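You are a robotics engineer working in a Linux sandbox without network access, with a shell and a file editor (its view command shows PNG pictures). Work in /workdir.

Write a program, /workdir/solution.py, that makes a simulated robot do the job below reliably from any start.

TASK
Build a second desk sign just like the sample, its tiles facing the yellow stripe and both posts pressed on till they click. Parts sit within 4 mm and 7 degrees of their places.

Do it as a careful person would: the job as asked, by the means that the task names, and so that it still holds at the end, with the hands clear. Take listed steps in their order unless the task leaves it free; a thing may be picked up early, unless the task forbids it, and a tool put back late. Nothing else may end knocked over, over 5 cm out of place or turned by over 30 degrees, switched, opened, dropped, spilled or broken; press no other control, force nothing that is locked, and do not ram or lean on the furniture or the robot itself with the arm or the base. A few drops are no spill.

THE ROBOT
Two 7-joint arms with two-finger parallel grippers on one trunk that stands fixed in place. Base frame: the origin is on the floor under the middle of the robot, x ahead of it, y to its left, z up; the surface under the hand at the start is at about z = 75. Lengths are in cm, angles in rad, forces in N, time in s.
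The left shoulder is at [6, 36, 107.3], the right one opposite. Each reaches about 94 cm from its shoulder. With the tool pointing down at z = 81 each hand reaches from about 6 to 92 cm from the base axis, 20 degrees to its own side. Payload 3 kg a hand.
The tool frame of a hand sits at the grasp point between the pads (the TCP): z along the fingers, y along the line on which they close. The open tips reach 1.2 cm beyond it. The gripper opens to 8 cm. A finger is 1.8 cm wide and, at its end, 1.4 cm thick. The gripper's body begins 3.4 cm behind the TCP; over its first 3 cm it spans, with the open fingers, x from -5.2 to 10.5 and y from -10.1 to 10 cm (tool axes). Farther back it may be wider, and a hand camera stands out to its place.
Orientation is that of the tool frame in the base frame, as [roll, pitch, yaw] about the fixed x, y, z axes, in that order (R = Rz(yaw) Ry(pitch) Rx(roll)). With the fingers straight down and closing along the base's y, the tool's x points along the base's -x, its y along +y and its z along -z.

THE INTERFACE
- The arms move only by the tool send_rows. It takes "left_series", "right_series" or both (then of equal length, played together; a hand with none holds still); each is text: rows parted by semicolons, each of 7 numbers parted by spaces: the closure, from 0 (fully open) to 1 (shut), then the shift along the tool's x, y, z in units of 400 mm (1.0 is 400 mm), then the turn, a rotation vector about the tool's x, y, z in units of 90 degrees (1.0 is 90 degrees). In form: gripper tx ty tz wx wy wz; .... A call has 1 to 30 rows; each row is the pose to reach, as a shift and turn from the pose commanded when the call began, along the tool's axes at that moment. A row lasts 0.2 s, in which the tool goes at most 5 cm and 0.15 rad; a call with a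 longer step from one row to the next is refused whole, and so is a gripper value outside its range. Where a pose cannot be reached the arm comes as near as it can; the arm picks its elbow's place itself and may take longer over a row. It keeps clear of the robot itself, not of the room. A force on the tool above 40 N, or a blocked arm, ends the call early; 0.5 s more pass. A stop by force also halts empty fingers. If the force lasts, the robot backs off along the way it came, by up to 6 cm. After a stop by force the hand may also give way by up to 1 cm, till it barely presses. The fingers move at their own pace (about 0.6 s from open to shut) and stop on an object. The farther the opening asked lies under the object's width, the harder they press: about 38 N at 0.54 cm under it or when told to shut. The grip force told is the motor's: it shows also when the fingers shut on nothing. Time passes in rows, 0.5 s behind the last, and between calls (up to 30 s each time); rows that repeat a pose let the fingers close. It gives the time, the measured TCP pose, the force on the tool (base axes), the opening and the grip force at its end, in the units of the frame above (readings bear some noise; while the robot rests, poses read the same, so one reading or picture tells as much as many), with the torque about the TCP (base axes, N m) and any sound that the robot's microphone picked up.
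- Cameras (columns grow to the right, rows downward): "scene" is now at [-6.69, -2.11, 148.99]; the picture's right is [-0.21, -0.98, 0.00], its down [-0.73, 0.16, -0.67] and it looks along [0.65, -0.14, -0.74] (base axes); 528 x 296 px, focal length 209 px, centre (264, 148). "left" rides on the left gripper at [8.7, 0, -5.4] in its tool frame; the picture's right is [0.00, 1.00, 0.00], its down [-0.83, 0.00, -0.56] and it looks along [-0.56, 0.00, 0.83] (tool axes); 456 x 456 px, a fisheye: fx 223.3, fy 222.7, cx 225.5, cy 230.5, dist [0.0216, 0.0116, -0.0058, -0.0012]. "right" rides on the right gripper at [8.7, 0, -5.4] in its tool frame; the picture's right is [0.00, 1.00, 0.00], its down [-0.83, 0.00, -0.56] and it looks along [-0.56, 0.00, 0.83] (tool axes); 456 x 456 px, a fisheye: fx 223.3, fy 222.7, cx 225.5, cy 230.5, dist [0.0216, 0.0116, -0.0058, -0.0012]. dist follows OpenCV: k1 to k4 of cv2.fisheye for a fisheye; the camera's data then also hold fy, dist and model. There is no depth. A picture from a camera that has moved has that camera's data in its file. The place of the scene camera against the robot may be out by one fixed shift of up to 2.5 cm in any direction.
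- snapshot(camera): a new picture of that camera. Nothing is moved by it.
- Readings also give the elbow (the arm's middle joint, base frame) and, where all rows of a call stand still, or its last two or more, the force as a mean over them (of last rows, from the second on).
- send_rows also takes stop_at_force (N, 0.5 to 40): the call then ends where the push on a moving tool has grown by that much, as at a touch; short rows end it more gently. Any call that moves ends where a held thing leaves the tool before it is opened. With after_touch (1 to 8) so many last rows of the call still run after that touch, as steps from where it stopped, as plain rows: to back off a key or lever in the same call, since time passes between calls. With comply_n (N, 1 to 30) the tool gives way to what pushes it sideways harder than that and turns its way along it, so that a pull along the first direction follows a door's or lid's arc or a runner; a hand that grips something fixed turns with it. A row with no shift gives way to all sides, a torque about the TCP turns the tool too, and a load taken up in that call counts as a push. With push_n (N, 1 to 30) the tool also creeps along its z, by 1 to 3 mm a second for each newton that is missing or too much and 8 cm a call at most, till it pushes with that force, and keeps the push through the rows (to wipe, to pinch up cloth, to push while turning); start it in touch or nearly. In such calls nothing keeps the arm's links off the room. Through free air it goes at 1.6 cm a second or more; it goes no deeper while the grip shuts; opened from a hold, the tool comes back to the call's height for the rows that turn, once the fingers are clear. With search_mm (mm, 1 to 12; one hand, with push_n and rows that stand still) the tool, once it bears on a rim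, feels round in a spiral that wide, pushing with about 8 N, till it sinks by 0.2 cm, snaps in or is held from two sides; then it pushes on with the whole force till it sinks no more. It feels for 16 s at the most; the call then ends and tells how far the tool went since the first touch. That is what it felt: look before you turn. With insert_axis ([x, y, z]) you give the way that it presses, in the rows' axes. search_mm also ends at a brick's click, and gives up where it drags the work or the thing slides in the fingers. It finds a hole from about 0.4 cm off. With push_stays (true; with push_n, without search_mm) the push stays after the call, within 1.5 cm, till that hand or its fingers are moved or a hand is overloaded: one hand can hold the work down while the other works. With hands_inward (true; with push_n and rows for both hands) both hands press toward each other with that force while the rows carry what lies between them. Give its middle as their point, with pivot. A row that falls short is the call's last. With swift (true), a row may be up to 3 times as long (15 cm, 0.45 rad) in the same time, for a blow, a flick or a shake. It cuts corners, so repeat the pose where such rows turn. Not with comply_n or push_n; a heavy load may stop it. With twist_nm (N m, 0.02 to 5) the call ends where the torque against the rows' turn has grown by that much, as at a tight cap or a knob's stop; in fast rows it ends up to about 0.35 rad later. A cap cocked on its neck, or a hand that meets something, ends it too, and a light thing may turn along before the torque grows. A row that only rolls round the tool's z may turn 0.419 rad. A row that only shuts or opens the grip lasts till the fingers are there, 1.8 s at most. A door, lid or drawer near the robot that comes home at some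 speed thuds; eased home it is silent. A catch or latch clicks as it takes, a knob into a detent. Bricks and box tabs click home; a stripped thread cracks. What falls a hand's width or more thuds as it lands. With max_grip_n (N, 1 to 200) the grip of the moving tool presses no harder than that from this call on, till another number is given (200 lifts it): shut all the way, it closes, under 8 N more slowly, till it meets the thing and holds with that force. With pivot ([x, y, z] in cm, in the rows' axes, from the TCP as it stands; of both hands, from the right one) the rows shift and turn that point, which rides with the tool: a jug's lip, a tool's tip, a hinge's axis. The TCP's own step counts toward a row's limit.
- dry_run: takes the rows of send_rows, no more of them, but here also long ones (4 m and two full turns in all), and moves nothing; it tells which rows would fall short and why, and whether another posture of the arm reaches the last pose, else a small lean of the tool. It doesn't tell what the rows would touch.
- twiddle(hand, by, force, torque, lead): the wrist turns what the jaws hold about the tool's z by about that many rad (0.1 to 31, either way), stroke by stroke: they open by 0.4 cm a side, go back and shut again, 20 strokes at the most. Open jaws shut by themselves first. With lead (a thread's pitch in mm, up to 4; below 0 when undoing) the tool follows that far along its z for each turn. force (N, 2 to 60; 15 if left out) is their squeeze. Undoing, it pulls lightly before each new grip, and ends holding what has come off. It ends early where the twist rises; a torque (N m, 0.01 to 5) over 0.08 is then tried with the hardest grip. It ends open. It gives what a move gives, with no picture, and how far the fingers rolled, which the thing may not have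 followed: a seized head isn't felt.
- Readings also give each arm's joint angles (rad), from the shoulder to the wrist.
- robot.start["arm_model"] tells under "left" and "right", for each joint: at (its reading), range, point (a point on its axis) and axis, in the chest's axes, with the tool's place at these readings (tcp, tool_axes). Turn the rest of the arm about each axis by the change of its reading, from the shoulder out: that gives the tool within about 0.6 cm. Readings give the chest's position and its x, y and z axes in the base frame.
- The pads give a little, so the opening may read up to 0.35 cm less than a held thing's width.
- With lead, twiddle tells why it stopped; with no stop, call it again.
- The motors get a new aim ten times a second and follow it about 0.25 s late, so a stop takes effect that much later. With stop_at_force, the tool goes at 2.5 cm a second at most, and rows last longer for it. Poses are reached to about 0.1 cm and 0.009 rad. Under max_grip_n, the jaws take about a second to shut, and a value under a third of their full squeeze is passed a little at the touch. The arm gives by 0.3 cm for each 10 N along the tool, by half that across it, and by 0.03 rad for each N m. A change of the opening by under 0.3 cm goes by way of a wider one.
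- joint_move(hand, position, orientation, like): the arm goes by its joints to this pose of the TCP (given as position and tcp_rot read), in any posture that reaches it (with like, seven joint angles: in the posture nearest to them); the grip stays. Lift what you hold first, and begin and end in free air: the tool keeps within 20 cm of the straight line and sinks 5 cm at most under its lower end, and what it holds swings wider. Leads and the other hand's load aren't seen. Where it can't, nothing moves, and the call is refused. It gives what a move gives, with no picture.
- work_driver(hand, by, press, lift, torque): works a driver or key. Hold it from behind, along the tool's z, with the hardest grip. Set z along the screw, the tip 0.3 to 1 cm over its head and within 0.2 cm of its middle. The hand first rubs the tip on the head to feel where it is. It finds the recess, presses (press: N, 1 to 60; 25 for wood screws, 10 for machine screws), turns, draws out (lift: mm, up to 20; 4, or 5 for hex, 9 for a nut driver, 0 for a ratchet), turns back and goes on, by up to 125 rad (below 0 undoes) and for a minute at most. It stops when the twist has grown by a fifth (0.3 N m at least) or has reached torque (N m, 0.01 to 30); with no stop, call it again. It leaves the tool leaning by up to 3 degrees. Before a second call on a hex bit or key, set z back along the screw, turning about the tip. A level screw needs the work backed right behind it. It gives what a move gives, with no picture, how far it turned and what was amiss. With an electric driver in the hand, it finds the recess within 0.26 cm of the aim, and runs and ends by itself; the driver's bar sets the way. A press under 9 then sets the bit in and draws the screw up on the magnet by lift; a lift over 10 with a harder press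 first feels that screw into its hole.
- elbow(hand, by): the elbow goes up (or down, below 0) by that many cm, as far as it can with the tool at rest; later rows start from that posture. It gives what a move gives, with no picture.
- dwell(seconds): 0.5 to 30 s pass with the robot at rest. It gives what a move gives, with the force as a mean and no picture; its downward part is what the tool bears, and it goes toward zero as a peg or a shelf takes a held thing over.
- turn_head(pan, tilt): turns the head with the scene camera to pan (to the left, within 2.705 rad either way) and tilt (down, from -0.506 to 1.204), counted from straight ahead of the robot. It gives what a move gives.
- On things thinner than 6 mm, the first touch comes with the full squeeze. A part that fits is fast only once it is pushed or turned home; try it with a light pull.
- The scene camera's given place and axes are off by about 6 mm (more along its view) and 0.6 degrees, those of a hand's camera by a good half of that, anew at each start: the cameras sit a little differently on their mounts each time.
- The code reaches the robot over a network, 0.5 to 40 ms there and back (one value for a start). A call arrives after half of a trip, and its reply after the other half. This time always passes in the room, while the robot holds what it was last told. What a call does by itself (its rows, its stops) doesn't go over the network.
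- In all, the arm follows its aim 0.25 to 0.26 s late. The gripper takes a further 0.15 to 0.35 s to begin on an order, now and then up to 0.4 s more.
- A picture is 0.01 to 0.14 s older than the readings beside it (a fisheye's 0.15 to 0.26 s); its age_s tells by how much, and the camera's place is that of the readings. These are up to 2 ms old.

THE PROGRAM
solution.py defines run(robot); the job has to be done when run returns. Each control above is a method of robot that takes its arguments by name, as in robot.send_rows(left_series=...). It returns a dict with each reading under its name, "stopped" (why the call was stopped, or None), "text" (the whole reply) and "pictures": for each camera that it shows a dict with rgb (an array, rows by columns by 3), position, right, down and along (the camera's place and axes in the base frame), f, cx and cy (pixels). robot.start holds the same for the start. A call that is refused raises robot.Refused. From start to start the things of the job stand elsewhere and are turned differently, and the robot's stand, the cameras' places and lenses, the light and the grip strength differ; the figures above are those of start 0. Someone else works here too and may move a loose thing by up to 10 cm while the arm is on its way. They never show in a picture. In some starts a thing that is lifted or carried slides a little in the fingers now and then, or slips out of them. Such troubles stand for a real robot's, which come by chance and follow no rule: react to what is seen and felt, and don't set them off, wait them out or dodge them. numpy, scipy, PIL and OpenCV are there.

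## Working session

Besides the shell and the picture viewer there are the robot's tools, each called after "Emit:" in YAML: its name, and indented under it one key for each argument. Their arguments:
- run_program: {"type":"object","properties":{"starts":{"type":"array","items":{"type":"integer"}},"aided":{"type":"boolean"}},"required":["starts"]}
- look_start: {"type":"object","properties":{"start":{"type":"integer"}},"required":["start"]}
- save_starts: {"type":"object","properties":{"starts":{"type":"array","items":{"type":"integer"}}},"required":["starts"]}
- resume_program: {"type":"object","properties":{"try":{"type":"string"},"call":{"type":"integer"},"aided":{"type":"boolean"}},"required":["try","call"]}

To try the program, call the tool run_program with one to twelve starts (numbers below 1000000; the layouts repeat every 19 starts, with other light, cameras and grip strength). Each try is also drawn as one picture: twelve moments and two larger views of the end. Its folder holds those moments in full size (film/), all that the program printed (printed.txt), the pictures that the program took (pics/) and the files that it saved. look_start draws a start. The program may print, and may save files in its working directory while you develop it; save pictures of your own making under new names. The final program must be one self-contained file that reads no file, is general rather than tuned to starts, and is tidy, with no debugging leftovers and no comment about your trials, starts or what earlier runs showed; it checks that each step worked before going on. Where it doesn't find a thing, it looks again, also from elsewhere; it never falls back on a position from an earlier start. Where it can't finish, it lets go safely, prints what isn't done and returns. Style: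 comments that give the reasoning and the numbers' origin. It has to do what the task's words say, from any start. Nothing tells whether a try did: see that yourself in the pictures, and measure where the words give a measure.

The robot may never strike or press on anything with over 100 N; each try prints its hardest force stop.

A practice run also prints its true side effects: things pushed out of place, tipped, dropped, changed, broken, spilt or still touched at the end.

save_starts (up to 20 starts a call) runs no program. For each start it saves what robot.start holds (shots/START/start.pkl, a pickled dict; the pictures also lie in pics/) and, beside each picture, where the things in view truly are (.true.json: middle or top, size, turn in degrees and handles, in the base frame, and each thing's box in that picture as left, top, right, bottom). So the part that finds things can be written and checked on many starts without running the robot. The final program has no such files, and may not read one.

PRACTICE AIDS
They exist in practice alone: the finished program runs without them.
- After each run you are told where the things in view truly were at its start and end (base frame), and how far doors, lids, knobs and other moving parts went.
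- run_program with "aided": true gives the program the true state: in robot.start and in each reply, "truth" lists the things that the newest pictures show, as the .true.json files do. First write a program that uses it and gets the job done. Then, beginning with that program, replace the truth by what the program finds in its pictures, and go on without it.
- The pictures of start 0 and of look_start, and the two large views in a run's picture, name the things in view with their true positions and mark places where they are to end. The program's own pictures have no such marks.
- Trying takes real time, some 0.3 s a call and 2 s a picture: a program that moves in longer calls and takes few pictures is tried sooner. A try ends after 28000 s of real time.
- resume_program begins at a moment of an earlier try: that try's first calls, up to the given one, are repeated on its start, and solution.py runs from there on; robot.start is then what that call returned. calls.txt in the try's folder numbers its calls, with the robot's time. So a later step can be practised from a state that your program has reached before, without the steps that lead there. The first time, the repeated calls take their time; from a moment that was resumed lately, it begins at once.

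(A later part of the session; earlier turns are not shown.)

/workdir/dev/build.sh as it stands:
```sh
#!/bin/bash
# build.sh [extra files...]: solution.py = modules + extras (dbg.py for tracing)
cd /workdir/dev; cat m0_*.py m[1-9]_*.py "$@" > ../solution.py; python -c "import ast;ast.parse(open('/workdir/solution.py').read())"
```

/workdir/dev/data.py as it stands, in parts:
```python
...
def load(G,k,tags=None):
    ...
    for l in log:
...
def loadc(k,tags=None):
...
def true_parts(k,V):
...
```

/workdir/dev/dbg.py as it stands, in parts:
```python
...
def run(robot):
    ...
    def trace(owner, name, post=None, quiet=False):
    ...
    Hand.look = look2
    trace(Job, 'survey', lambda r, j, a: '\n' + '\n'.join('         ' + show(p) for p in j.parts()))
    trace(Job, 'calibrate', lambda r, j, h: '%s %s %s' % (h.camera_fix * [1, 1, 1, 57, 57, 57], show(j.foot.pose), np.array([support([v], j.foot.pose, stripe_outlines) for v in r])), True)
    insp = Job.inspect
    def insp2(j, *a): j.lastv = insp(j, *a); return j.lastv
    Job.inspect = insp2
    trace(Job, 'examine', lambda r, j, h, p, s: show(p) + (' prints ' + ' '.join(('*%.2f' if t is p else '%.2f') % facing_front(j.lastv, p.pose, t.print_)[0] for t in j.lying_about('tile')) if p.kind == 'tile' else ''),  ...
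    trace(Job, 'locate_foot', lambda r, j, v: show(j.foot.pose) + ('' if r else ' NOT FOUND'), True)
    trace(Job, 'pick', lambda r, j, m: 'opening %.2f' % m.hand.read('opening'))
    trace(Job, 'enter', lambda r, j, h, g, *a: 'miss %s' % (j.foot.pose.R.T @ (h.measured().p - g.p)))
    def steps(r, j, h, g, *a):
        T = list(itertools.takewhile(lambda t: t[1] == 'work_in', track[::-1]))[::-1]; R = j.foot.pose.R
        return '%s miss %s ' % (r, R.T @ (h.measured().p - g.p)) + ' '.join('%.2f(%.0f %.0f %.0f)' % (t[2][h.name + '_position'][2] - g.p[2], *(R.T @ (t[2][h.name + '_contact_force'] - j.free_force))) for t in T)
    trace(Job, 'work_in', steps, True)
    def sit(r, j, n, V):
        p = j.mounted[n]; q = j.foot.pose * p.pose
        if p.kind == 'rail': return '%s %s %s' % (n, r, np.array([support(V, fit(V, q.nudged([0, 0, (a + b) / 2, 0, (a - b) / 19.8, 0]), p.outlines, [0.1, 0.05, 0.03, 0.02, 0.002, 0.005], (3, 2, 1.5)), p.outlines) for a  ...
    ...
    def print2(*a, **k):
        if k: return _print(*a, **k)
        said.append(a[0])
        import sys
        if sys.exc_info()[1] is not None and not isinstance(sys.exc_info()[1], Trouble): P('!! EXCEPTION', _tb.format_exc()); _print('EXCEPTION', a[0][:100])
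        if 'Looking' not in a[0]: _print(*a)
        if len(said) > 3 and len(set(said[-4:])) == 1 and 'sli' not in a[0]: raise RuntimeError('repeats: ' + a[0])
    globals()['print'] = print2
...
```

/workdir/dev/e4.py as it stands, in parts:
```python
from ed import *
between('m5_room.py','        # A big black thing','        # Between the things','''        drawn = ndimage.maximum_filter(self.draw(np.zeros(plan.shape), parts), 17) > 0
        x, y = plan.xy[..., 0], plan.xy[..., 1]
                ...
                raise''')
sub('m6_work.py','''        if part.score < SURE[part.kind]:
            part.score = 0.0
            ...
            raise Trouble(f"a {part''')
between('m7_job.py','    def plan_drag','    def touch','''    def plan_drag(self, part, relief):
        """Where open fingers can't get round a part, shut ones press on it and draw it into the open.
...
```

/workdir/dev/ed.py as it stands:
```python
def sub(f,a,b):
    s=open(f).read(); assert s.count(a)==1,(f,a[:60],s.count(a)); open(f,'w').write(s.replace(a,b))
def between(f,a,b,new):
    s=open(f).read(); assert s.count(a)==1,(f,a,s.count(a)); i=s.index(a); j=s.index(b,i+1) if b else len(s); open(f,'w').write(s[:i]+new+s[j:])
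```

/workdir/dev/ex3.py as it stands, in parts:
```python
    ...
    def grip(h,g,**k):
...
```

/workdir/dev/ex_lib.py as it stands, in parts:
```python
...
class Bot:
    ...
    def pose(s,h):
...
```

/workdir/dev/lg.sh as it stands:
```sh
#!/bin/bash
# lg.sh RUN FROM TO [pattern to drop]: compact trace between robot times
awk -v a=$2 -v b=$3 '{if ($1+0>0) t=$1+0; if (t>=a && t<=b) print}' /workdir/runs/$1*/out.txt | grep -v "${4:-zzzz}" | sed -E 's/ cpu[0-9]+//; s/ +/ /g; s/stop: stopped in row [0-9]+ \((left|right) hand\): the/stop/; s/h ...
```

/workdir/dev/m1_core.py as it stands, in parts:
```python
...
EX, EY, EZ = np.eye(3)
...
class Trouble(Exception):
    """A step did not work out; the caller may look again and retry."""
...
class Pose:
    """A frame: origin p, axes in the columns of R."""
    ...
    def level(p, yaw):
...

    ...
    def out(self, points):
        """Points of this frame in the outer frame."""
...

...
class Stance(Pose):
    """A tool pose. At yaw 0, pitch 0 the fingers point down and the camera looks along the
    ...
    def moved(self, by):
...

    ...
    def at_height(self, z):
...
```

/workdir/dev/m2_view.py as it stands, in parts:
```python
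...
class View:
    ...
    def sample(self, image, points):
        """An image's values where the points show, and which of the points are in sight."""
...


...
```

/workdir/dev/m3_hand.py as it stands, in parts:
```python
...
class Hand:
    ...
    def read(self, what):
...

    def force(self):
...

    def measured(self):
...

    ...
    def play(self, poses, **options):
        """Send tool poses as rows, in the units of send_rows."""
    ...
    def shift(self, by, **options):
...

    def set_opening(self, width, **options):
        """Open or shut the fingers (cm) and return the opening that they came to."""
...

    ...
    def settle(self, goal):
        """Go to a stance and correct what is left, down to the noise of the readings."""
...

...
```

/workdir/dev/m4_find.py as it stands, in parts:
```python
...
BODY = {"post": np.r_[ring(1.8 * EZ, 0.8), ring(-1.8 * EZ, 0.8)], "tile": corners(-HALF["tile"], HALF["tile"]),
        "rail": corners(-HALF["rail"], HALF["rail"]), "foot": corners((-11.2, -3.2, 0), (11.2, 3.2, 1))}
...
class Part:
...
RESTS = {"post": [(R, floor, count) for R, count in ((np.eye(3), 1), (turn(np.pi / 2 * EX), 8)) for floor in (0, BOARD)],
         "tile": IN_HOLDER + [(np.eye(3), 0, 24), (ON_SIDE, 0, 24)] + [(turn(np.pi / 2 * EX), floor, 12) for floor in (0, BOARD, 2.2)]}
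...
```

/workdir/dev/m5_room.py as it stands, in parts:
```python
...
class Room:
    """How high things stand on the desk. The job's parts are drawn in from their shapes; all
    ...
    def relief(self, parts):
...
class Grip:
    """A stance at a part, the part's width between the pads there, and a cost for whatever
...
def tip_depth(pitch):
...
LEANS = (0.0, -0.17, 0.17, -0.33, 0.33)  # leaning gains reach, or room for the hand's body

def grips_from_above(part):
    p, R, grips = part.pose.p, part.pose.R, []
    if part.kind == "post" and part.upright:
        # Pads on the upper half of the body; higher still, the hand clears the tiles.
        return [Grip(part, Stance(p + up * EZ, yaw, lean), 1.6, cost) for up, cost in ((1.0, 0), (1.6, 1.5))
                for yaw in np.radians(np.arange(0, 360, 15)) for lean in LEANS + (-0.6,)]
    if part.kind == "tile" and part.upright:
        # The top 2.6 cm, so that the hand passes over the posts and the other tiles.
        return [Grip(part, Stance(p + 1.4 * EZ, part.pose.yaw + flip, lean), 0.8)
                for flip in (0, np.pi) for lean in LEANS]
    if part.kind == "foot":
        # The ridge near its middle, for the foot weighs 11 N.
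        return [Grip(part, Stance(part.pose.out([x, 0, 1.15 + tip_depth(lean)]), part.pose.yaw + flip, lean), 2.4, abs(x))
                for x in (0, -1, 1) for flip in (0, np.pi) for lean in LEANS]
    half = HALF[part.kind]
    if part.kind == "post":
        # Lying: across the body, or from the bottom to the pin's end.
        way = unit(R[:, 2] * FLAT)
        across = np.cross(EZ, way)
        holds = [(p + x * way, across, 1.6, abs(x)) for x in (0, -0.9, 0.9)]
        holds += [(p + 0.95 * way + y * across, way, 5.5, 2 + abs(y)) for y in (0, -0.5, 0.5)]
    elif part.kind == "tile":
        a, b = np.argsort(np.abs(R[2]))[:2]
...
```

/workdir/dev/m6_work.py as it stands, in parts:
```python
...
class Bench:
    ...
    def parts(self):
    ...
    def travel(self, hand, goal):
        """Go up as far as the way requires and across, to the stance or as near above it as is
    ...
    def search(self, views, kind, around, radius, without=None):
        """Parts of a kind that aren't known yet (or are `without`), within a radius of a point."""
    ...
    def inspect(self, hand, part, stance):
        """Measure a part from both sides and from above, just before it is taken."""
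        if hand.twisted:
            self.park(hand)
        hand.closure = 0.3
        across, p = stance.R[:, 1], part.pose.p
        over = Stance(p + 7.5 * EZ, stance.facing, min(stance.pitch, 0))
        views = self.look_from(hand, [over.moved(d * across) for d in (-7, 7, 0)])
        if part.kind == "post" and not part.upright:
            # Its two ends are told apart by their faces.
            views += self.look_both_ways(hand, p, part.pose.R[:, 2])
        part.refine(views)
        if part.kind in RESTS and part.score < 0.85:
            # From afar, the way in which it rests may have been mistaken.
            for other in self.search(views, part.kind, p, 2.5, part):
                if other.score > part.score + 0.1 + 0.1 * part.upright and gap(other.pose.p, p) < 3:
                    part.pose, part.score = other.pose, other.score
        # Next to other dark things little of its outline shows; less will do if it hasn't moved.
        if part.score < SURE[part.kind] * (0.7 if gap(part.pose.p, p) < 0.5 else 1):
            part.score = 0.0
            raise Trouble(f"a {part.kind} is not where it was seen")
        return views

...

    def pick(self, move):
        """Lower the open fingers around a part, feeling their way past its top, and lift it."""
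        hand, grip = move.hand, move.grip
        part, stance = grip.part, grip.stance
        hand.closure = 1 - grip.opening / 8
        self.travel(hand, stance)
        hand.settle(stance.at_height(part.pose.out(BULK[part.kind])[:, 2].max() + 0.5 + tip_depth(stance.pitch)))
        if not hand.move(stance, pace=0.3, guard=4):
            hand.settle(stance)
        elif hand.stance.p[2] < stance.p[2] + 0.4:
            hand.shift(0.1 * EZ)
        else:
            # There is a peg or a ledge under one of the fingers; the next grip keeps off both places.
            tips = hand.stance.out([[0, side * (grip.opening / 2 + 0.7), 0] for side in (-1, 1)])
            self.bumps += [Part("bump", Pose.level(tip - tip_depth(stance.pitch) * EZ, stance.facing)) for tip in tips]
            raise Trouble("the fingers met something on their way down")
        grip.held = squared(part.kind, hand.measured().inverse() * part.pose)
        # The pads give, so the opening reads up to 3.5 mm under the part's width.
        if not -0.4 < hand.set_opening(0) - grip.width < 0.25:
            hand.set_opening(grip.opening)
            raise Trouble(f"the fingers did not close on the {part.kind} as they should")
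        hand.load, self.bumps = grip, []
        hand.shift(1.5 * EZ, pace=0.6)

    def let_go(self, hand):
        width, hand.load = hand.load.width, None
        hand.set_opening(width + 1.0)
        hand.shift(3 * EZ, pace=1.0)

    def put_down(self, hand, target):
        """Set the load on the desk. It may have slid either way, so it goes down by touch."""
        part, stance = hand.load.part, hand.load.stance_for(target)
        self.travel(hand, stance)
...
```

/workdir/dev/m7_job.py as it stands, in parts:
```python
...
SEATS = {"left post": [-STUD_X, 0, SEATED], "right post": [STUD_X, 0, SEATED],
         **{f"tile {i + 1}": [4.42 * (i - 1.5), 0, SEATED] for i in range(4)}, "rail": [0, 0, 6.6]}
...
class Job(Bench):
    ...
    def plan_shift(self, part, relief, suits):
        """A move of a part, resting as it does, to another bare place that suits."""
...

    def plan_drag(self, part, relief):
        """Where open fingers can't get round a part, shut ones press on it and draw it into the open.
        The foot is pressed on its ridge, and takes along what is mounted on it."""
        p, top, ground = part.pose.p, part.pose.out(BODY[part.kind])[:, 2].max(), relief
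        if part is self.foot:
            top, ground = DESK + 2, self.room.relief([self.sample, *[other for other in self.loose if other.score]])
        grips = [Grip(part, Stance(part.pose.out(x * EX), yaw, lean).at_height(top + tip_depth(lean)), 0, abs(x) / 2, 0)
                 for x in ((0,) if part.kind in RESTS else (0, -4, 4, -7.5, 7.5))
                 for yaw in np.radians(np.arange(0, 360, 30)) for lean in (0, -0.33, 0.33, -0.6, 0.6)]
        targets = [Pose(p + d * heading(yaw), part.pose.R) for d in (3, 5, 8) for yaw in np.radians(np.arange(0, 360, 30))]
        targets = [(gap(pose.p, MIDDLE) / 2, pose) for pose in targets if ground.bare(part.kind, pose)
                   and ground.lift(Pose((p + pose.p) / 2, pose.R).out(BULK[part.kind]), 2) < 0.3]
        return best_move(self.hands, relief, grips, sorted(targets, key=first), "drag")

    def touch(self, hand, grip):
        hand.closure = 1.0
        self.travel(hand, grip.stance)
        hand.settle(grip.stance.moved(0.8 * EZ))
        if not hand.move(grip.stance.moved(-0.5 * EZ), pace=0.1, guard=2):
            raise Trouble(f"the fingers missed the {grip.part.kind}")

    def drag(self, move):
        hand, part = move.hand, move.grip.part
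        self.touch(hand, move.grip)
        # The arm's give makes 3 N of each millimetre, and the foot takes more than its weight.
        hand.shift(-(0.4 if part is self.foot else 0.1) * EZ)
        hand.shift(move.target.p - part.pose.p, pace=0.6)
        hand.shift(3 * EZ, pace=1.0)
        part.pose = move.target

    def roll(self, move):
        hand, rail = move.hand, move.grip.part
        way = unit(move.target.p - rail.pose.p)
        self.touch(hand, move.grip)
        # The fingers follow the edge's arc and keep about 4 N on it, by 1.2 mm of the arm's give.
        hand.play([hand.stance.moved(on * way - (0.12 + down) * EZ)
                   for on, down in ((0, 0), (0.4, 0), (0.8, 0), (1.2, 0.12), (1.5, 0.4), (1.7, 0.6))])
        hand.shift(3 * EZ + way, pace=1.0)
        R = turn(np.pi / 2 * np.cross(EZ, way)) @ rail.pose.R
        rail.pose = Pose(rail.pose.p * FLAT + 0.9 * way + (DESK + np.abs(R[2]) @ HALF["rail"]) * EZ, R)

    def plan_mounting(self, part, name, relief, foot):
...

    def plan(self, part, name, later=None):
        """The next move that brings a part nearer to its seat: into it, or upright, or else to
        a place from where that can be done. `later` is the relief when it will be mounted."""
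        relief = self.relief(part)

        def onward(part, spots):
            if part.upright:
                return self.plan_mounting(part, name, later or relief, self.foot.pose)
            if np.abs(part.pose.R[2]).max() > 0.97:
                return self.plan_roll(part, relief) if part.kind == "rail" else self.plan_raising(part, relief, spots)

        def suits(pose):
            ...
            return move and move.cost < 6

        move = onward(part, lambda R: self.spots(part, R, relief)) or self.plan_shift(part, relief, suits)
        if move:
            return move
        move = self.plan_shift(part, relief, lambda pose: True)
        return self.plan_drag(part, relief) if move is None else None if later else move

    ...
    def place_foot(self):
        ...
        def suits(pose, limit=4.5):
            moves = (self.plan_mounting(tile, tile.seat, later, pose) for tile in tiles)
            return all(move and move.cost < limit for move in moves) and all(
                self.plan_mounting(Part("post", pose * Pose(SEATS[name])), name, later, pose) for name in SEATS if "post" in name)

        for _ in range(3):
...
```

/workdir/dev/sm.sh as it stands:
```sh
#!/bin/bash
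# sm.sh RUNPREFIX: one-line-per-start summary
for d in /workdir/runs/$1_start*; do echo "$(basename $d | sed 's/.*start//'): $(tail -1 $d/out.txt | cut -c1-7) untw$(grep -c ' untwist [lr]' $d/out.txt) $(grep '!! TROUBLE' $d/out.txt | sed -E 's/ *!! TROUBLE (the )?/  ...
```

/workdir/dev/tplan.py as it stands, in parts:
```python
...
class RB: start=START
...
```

```bash
cd /workdir/dev; cat > e5.py <<'EOF'
from ed import *
sub('m5_room.py','''        # The ridge near its middle, for the foot weighs 11 N.
        return [Grip(part, Stance(part.pose.out([x, 0, 1.15 + tip_depth(lean)]), part.pose.yaw + flip, lean), 2.4, abs(x))
                for x in (0, -1, 1) for flip in (0, np.pi) for lean in LEANS]
''','''        # Near its middle, for the foot weighs 11 N.
        return grips_on_ridge(part, (0, -1, 1), LEANS)
''')
sub('m5_room.py','''def grips_from_above(part):
''','''def grips_on_ridge(foot, places, leans):
    return [Grip(foot, Stance(foot.pose.out([x, 0, 1.15 + tip_depth(lean)]), foot.pose.yaw + flip, lean), 2.4, abs(x) ** 0.5)
            for x in places for flip in (0, np.pi) for lean in leans]


def grips_from_above(part):
''')
between('m7_job.py','    def plan_drag','        targets = [Pose(p + d','''    def plan_drag(self, part, relief):
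        """Where open fingers can't get round a part, shut ones press on it and draw it into the open.
        A foot whose middle is out of reach is drawn by one end, with what is mounted on it."""
        p, top, ground = part.pose.p, part.pose.out(BODY[part.kind])[:, 2].max(), relief
        if part is self.foot:
            grips = grips_on_ridge(part, (0, -4, 4, -7.5, 7.5), LEANS + (-0.6, 0.6, 0.85))
            ground = self.room.relief([self.sample, *[other for other in self.loose if other.score]])
        else:
            grips = [Grip(part, Stance(part.pose.out(x * EX), yaw, lean).at_height(top + tip_depth(lean)), 0, abs(x) / 2, 0)
                     for x in ((0, -4, 4, -8, 8) if part.kind == "rail" else (0,))
                     for yaw in np.radians(np.arange(0, 360, 30)) for lean in (0, -0.33, 0.33, -0.6, 0.6)]
''')
between('m7_job.py','    def drag(','    def roll(','''    def drag(self, move):
        hand, part = move.hand, move.grip.part
        if move.grip.width:
            self.take_hold(move)
        else:
            self.touch(hand, move.grip)
            hand.shift(-0.1 * EZ)
        hand.shift(move.target.p - part.pose.p, pace=0.6)
        part.pose = move.target
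        self.let_go(hand)

''')
sub('m6_work.py','''    def pick(self, move):
        """Lower the open fingers around a part, feeling their way past its top, and lift it."""''','''    def take_hold(self, move):
        """Lower the open fingers around a part, feeling their way past its top, and shut them."""''')
sub('m6_work.py','''        hand.load, self.bumps = grip, []
        hand.shift(1.5 * EZ, pace=0.6)

    def let_go(self, hand):
        width, hand.load = hand.load.width, None
        hand.set_opening(width + 1.0)
''','''        hand.load, self.bumps = grip, []

    def pick(self, move):
        self.take_hold(move)
        move.hand.shift(1.5 * EZ, pace=0.6)

    def let_go(self, hand):
        if hand.load:
            width, hand.load = hand.load.width, None
            hand.set_opening(width + 1.0)
''')
sub('m7_job.py','''        if move:
            return move
        move = self.plan_shift(part, relief, lambda pose: True)
''','''        if move or not self.seat_in_reach(part.kind, name, later or relief, self.foot.pose):
            return move
        move = self.plan_shift(part, relief, lambda pose: True)
''')
sub('m7_job.py','''    def plan(self, part, name''','''    def seat_in_reach(self, kind, name, relief, foot):
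        return self.plan_mounting(Part(kind, foot * Pose(SEATS[name])), name, relief, foot) is not None

    def plan(self, part, name''')
sub('m7_job.py','''            return all(move and move.cost < limit for move in moves) and all(
                self.plan_mounting(Part("post", pose * Pose(SEATS[name])), name, later, pose) for name in SEATS if "post" in name)
''','''            return (all(move and move.cost < limit for move in moves)
                    and all(self.seat_in_reach("post", name, later, pose) for name in SEATS if "post" in name))
''')
sub('dbg.py',"len(said) > 3 and len(set(said[-4:])) == 1 and 'sli' not in a[0]","(len(said) > 3 and len(set(said[-4:])) == 1 and 'sli' not in a[0]) or now[0] > 2300 or sum('no way' in x for x in said) > 1")
EOF
python e5.py; ./build.sh dbg.py; cat > t44.py <<'EOF'
exec(open('tplan.py').read().split("if __name__")[0])
V=loadc(8,['survey','cal']); foot,sample,rail,posts,tiles=true_parts(8,V); j=Job(RB); j.foot,j.sample=foot,sample; j.loose=posts+tiles+[rail]; j.room=Room(V,sample.pose,j.parts())
for x,y,a in((85.5,-3,-50),(86,-8,90),(86,-8,60),(88,-10,0),(84,0,-80),(86,-14,-50)):
    foot.pose=Pose.level([x,y,75],np.radians(a)); m=j.plan_drag(foot,j.relief(foot))
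    print(x,y,a,m and (m.hand.name,m.grip.stance.p.round(1),m.grip.stance.pitch,m.target.p.round(1),round(m.cost,1)))
EOF
python t44.py
```

```text
85.5 -3 -50 ('left', array([82.9,  0.1, 77.6]), -0.6, array([77.5, -3. , 75. ]), np.float64(13.9))
86 -8 90 None
86 -8 60 ('right', array([ 84. , -11.5,  77.6]), -0.33, array([79.1, -4. , 75. ]), np.float64(13.9))
88 -10 0 ('right', array([ 88. , -10. ,  77.6]), -0.6, array([ 80., -10.,  75.]), np.float64(14.7))
84 0 -80 ('left', array([83.3,  3.9, 77.6]), 0.6, array([77.1, -4. , 75. ]), np.float64(15.6))
86 -14 -50 None
```

Emit:
resume_program:
  try: "020_start122"
  call: 68
  aided: true

```text
start 122: the program ran to its end; ended at 1947 s after 1078 calls; force stops 0; side effects: none; picture: runs/022_start122/film.png
truly, at the start (base frame, cm): sign foot middle [78.9, -8.3, 76.5], turned -50.0 degrees; number eight tile middle [74.9, 30.5, 79.0], turned -89.0 degrees; number two tile middle [75.0, 17.3, 79.0], turned -89.0 degrees; arrow tile middle [83.3, 30.6, 79.0], turned -89.0 degrees; number four tile middle [83.3, 24.0, 79.0], turned -89.0 degrees; top rail middle [74.3, -21.3, 76.1], turned 5.0 degrees; sign post middle [59.6, -14.2, 77.7], turned -60.0 degrees; sign post middle [61.7, -0.5, 77.7], turned -91.0 degrees; number three tile middle [74.9, 23.9, 79.0], turned -89.0 degrees; post holder middle [72.0, -30.2, 76.0], turned -87.0 degrees; tile holder middle [79.1, 23.9, 76.1], turned -89.0 degrees; number six tile middle [83.4, 17.4, 79.0], turned -89.0 degrees
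truly, at the end (base frame, cm): sign foot middle [72.4, -2.4, 76.5], turned -110.0 degrees; number eight tile middle [71.8, -4.4, 78.8], turned -110.0 degrees; number two tile middle [74.7, 3.9, 78.8], turned -110.0 degrees; arrow tile middle [70.2, -8.7, 78.8], turned -110.0 degrees; number four tile middle [73.3, -0.2, 78.8], turned -110.0 degrees; top rail middle [72.4, -2.4, 81.6], turned -110.0 degrees; sign post middle [69.1, -11.7, 79.8], turned -46.0 degrees; sign post middle [75.8, 6.8, 79.8], turned -116.0 degrees; post holder middle [72.0, -30.2, 76.0], turned -87.0 degrees; stapler arm middle [68.1, -75.1, 79.1], turned to -0.0 degrees (shut 0.0, open 9.0); number three tile middle [74.9, 23.9, 79.0], turned -89.0 degrees; stapler middle [68.0, -75.0, 76.6], turned -20.0 degrees; tile holder middle [79.1, 23.9, 76.1], turned -89.0 degrees; highlighter middle [84.0, -75.0, 75.9], turned -10.0 degrees; sample sign middle [97.9, -33.7, 80.2], turned -69.0 degrees; number six tile middle [83.4, 17.4, 79.0], turned -89.0 degrees
truly, parts that move: front right aerial turns from 0 (shut) to -75 (open) degrees: -16.2 at the start, -16.2 to -16.2 on the way, -16.2 at the end; pairing button slides from 0 (shut) to 2 (open) mm: -0 at the start, -0 to -0 on the way, -0 at the end; right aerial turns from 0 (shut) to -75 (open) degrees: -5.1 at the start, -5.1 to -5.1 on the way, -5.1 at the end; tape end slides from 0 (shut) to 90 (open) mm: 0 at the start, 0 to 0 on the way, 0 at the end; stapler arm turns from 0 (shut) to 9 (open) degrees: -0 at the start, -0 to -0 on the way, -0 at the end; cable flap turns from 0 (shut) to 100 (open) degrees: 27 at the start, 27 to 27 on the way, 27 at the end
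The sign is built.
```

```bash
cd /workdir/dev; ./sm.sh 022; W=200 ./lg.sh 022_start122 280 420 '^ *post\|^ *sample\|^ *tile\|^ *rail\|search\|free_h' | head -16; python wr.py 022
```

```text
122: 1947.2  untw0 417 a rail is not where it was seen|516 a rail is not where it was seen|617 a rail is not where it was seen|734 rail slipped out of the right hand|1067 tile slipped out of the left hand|1218 tile slipped out of the right hand|1503 fingers met something on their way do|
 295.9 = locate_foot P[85.55 -3.05 75.] y-50.7
 295.9 drag Move(drag left S[80.75 2.75 77.48] y-50 p-0.17 w2.4 o4.2 -> S[73.83 6.75 77.48] y-50 p-0.17 c14.8)
 320.1 = locate_foot P[78.82 0.89 75.] y-49.8
 328.1 = locate_foot P[78.8 0.85 75.] y-49.9
 328.1 pick Move(put left S[78.82 0.89 77.58] y-50 p-0.33 w2.4 o4.2 -> S[72.5 -2.5 77.58] y-110 p-0.33 c4.7)
 339.5 = pick opening 2.35
 339.5 put_down left P[72.5 -2.5 75.] y-109.8
 354.7 = locate_foot P[72.46 -2.45 75.] y-109.7
 368.9 = examine rail@[74.38 -21.3 76.1] y5 up[-0. -1. 0.] s0.70
 368.9 pick Move(put right S[74.38 -21.3 77.6] y5 p0.00 w1.6 o3.4 -> S[77.5 -10. 77.6] y65 p-0.00 c3.5)
 378.4 = pick opening 1.57
 378.4 put_down right P[77.5 -10. 76.1] y65.1
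 396.9 = examine rail@[77.49 -10.13 76.1] y65 up[0. -1. 0.] s0.78
 396.9 roll Move(roll right S[78.99 -10.82 78.4] y65 p0.00 w0.0 o0.0 -> S[80.8 -11.67 78.4] y65 p-0.00 c2.6)
 417.5 !! TROUBLE a rail is not where it was seen
122 1897 1.15@-.19(3,-1,-5) .98@-.19(2,-1,-5) .71@-.18(3,-0,-1) .60@-.18(2,-0,-5) .49@-.19(4,0,-2) .34@-.16(1,-1,-4) .18@-.19(2,-0,-3) .08@-.20(2,-1,4) |
```

```bash
cd /workdir/dev; W=230 ./lg.sh 022_start122 395 760 '^ *post\|^ *sample\|^ *tile\|^ *foot\|free_h\|place_f\|locate\|= survey' | head -40; for r in 020_start115 020_start121; do grep -B3 "rail is not where" ../runs/$r/out.txt | cut -c1-200; done
```

```text
 396.9 = examine rail@[77.49 -10.13 76.1] y65 up[0. -1. 0.] s0.78
 396.9 roll Move(roll right S[78.99 -10.82 78.4] y65 p0.00 w0.0 o0.0 -> S[80.8 -11.67 78.4] y65 p-0.00 c2.6)
 417.5 !! TROUBLE a rail is not where it was seen
 423.2 survey 1
 480.8 = search rail r16: rail@[77.38 -10.01 76.1] y65 up[0. 1. -0.] s0.88 | rail@[77.38 -10.01 76.1] y65 up[0. 1. -0.] s0.88
 rail@[77.38 -10.01 76.1] y65 up[0. 1. -0.] s0.88
 496.6 = examine rail@[77.39 -9.99 76.1] y65 up[-0. -1. 0.] s0.76
 496.6 roll Move(roll right S[78.89 -10.69 78.4] y65 p0.00 w0.0 o0.0 -> S[80.7 -11.53 78.4] y65 p-0.00 c2.6)
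 516.4 !! TROUBLE a rail is not where it was seen
 522.3 survey 2
 579.6 = search rail r16: rail@[77.45 -9.99 76.1] y65 up[0. 1. -0.] s0.82 | rail@[77.45 -9.99 76.1] y65 up[0. 1. -0.] s0.82
 rail@[77.45 -9.99 76.1] y65 up[0. 1. -0.] s0.82
 595.7 = examine rail@[77.5 -9.93 76.1] y65 up[-0. -1. 0.] s0.77
 595.7 roll Move(roll right S[79. -10.62 78.4] y65 p0.00 w0.0 o0.0 -> S[80.81 -11.47 78.4] y65 p0.00 c2.6)
 617.0 !! TROUBLE a rail is not where it was seen
 622.7 survey 3
 679.6 = search rail r16: rail@[77.7 -10.05 76.1] y65 up[0. 1. -0.] s0.90 | rail@[77.7 -10.05 76.1] y65 up[0. 1. -0.] s0.90
 rail@[77.7 -10.05 76.1] y65 up[0. 1. -0.] s0.90
 696.2 = examine rail@[77.72 -10. 76.1] y65 up[-0. -1. 0.] s0.81
 696.2 roll Move(roll right S[79.22 -10.7 78.4] y65 p0.00 w0.0 o0.0 -> S[81.03 -11.54 78.4] y65 p0.00 c2.6)
 717.0 = examine rail@[78.42 -10.41 75.8] y63 up[-0. 0. 1.] s0.65
 717.0 pick Move(put right S[78.42 -10.41 76.5] y63 p0.00 w2.2 o4.0 -> S[77.5 -15. 76.5] y33 p-0.00 c1.1)
 734.3 * call 310 stop held thing left  [78.31 -10.49 77.92] F [-0.3 0.3 0.2]
 734.3 !! TROUBLE the rail slipped out of the right hand
 740.9 survey 4
         tile@[56.21  6.21 78.8 ] y-161 up[0. 0. 1.] s1.00 cpu2
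1062.9  place_foot
1062.9  mount rail@[72.5 -7.5 75.8] y169 up[ 0. -0.  1.] s0.75 rail
1084.6        !! TROUBLE a rail is not where it was seen
 823.7  mount rail@[60.58 17.24 76.1 ] y93 up[-0.  1. -0.] s0.78 rail
 831.8      = examine rail@[60.59 17.27 76.1 ] y93 up[-0. -1.  0.] s0.83 cpu0
 831.8    roll Move(roll left S[62.24 17.35 78.4 ] y-87 p0.00 w0.0 o0.0 -> S[64.24 17.44 78.4 ] y-87 p0.00 c1.0)
 851.6        !! TROUBLE a rail is not where it was seen
```

```bash
cd /workdir/dev; cat > t45.py <<'EOF'
import pickle,numpy as np,glob,re
for d in sorted(glob.glob('/workdir/runs/02[0-2]*')+glob.glob('/workdir/runs/01[79]*')):
    L=open(d+'/out.txt').read().split('\n'); R=[(i,l) for i,l in enumerate(L) if ' roll Move' in l]
    if not R: continue
    T=pickle.load(open(d+'/track.pkl','rb'))
    for i,l in R:
        t0=float(l.split()[0]); h='left' if 'left' in l else 'right'
        g=np.array([float(x) for x in re.findall(r'-?\d+\.?\d*',l.split('S')[1])[:3]]); g2=np.array([float(x) for x in re.findall(r'-?\d+\.?\d*',l.split('S')[2])[:3]]); w=(g2-g)/2
        C=[r for k,st,r in T if st=='roll' and t0<r.get('time_s',0)<t0+25][-4:-1]
        ok=not any('TROUBLE' in x for x in L[i+1:i+3])
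        print(d[-12:],int(t0),ok,' | '.join('w%.2f z%.2f F(%.1f %.1f) o%.1f'%((r[h+'_position']-g)@w,r[h+'_position'][2]-g[2],r[h+'_contact_force']@w,r[h+'_contact_force'][2],r[h+'_opening']) for r in C))
EOF
python t45.py
```

```text
017_start109 165 True w0.00 z0.84 F(-0.7 0.2) o0.0 | w0.08 z0.02 F(0.0 -0.6) o0.0 | w1.78 z-0.68 F(-1.0 0.0) o0.0
/019_start96 344 False w-0.04 z0.84 F(-0.6 -0.5) o0.0 | w-0.01 z0.03 F(-0.6 0.0) o0.0 | w1.60 z-0.72 F(-0.9 -0.1) o0.0
020_start115 168 True w0.02 z0.84 F(0.4 0.4) o0.0 | w0.08 z0.02 F(0.2 0.2) o0.0 | w1.70 z-0.75 F(-0.1 -0.4) o0.0
020_start121 193 True w-0.07 z0.87 F(0.3 0.0) o0.0 | w-0.14 z0.01 F(0.0 -0.5) o0.0 | w1.88 z-0.05 F(4.1 11.2) o0.0
020_start121 831 False w-0.04 z0.82 F(0.5 -0.1) o0.0 | w0.23 z0.00 F(0.4 -0.5) o0.0 | w1.91 z-0.70 F(-0.4 -0.7) o0.0
020_start121 943 True w-0.10 z0.79 F(-0.5 -0.1) o0.0 | w0.04 z0.03 F(0.2 0.0) o0.0 | w1.72 z-0.58 F(0.9 0.2) o0.0
020_start122 252 True w-0.02 z0.76 F(0.2 -0.4) o0.0 | w0.07 z0.03 F(-0.5 0.6) o0.0 | w1.76 z-0.68 F(1.1 0.0) o0.0
020_start128 168 True w0.09 z0.79 F(-1.0 -0.1) o0.0 | w0.02 z0.03 F(0.9 -0.2) o0.0 | w1.86 z-0.77 F(0.1 0.2) o0.0
021_start122 432 True w-0.04 z0.73 F(-0.8 0.0) o0.0 | w-0.02 z0.03 F(0.7 0.0) o0.0 | w1.66 z-0.71 F(-0.4 -0.2) o0.0
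022_start122 396 False w0.01 z0.81 F(0.0 -0.1) o0.0 | w0.16 z0.02 F(-0.2 0.8) o0.0 | w1.82 z-0.77 F(0.9 -0.1) o0.0
022_start122 496 False w-0.04 z0.81 F(-0.4 -0.4) o0.0 | w0.01 z0.04 F(0.5 0.3) o0.0 | w1.66 z-0.72 F(0.1 0.6) o0.0
022_start122 595 False w0.02 z0.91 F(-0.6 -0.1) o0.0 | w-0.01 z0.01 F(0.5 0.0) o0.0 | w1.69 z-0.71 F(-0.2 0.3) o0.0
022_start122 696 True w-0.01 z0.83 F(0.4 0.8) o0.0 | w-0.08 z0.04 F(0.1 0.3) o0.0 | w1.63 z-0.74 F(-0.4 1.5) o0.0
```

```bash
cd /workdir/dev; cat > e6.py <<'EOF'
from ed import *
sub('m7_job.py','''    def touch(self, hand, grip):
        hand.closure = 1.0
        self.travel(hand, grip.stance)
        hand.settle(grip.stance.moved(0.8 * EZ))
        if not hand.move(grip.stance.moved(-0.5 * EZ), pace=0.1, guard=2):
            raise Trouble(f"the fingers missed the {grip.part.kind}")
''','''    def press_on(self, hand, grip):
        """Lay the shut fingers on a part with about 4 N."""
        hand.closure = 1.0
        self.travel(hand, grip.stance)
        hand.settle(grip.stance.moved(0.8 * EZ))
        free = hand.force()[2]
        if not hand.move(grip.stance.moved(-0.5 * EZ), pace=0.1, guard=2):
            raise Trouble(f"the fingers missed the {grip.part.kind}")
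        for _ in range(6):
            if hand.force()[2] < free + 3.2:
                hand.shift(-0.08 * EZ)
''')
sub('m7_job.py','''            self.touch(hand, move.grip)
            hand.shift(-0.1 * EZ)
''','''            self.press_on(hand, move.grip)
''')
sub('m7_job.py','''        self.touch(hand, move.grip)
        # The fingers follow the edge's arc and keep about 4 N on it, by 1.2 mm of the arm's give.
        hand.play([hand.stance.moved(on * way - (0.12 + down) * EZ)
                   for on, down in ((0, 0), (0.4, 0), (0.8, 0), (1.2, 0.12), (1.5, 0.4), (1.7, 0.6))])
''','''        self.press_on(hand, move.grip)
        # The fingers follow the edge's arc till the rail is past its tipping point.
        hand.play([hand.stance.moved(on * way - down * EZ)
                   for on, down in ((0.2, 0), (0.5, 0), (0.8, 0), (1.2, 0.12), (1.5, 0.4), (1.7, 0.6))])
''')
sub('m6_work.py','''        if part.kind in RESTS and part.score < 0.85:
            # From afar, the way in which it rests may have been mistaken.
            for other in self.search(views, part.kind, p, 2.5, part):
''','''        if part.score < (0.85 if part.kind in RESTS else 0.6):
            # The way in which it rests may have been mistaken from afar, or a roll may have failed.
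            for other in self.search(views, part.kind, p, 2.5 if part.kind in RESTS else 14, part):
''')
sub('dbg.py',"trace(Job, 'pick', lambda","trace(Job, 'press_on', lambda r, j, h, g: '%s F %s' % (h.measured().p - g.stance.p, h.force()), True)\n    trace(Job, 'pick', lambda")
EOF
python e6.py; ./build.sh dbg.py
```

```text
(no output)
```

```bash
cd /workdir/dev; wc -l m*.py; cat build.sh
```

```text
     2 m0_doc.py
   121 m1_core.py
   236 m2_view.py
   184 m3_hand.py
   362 m4_find.py
   253 m5_room.py
   249 m6_work.py
   567 m7_job.py
  1974 total
#!/bin/bash
# build.sh [extra files...]: solution.py = modules + extras (dbg.py for tracing)
cd /workdir/dev; cat m0_*.py m[1-9]_*.py "$@" > ../solution.py; python -c "import ast;ast.parse(open('/workdir/solution.py').read())"
```

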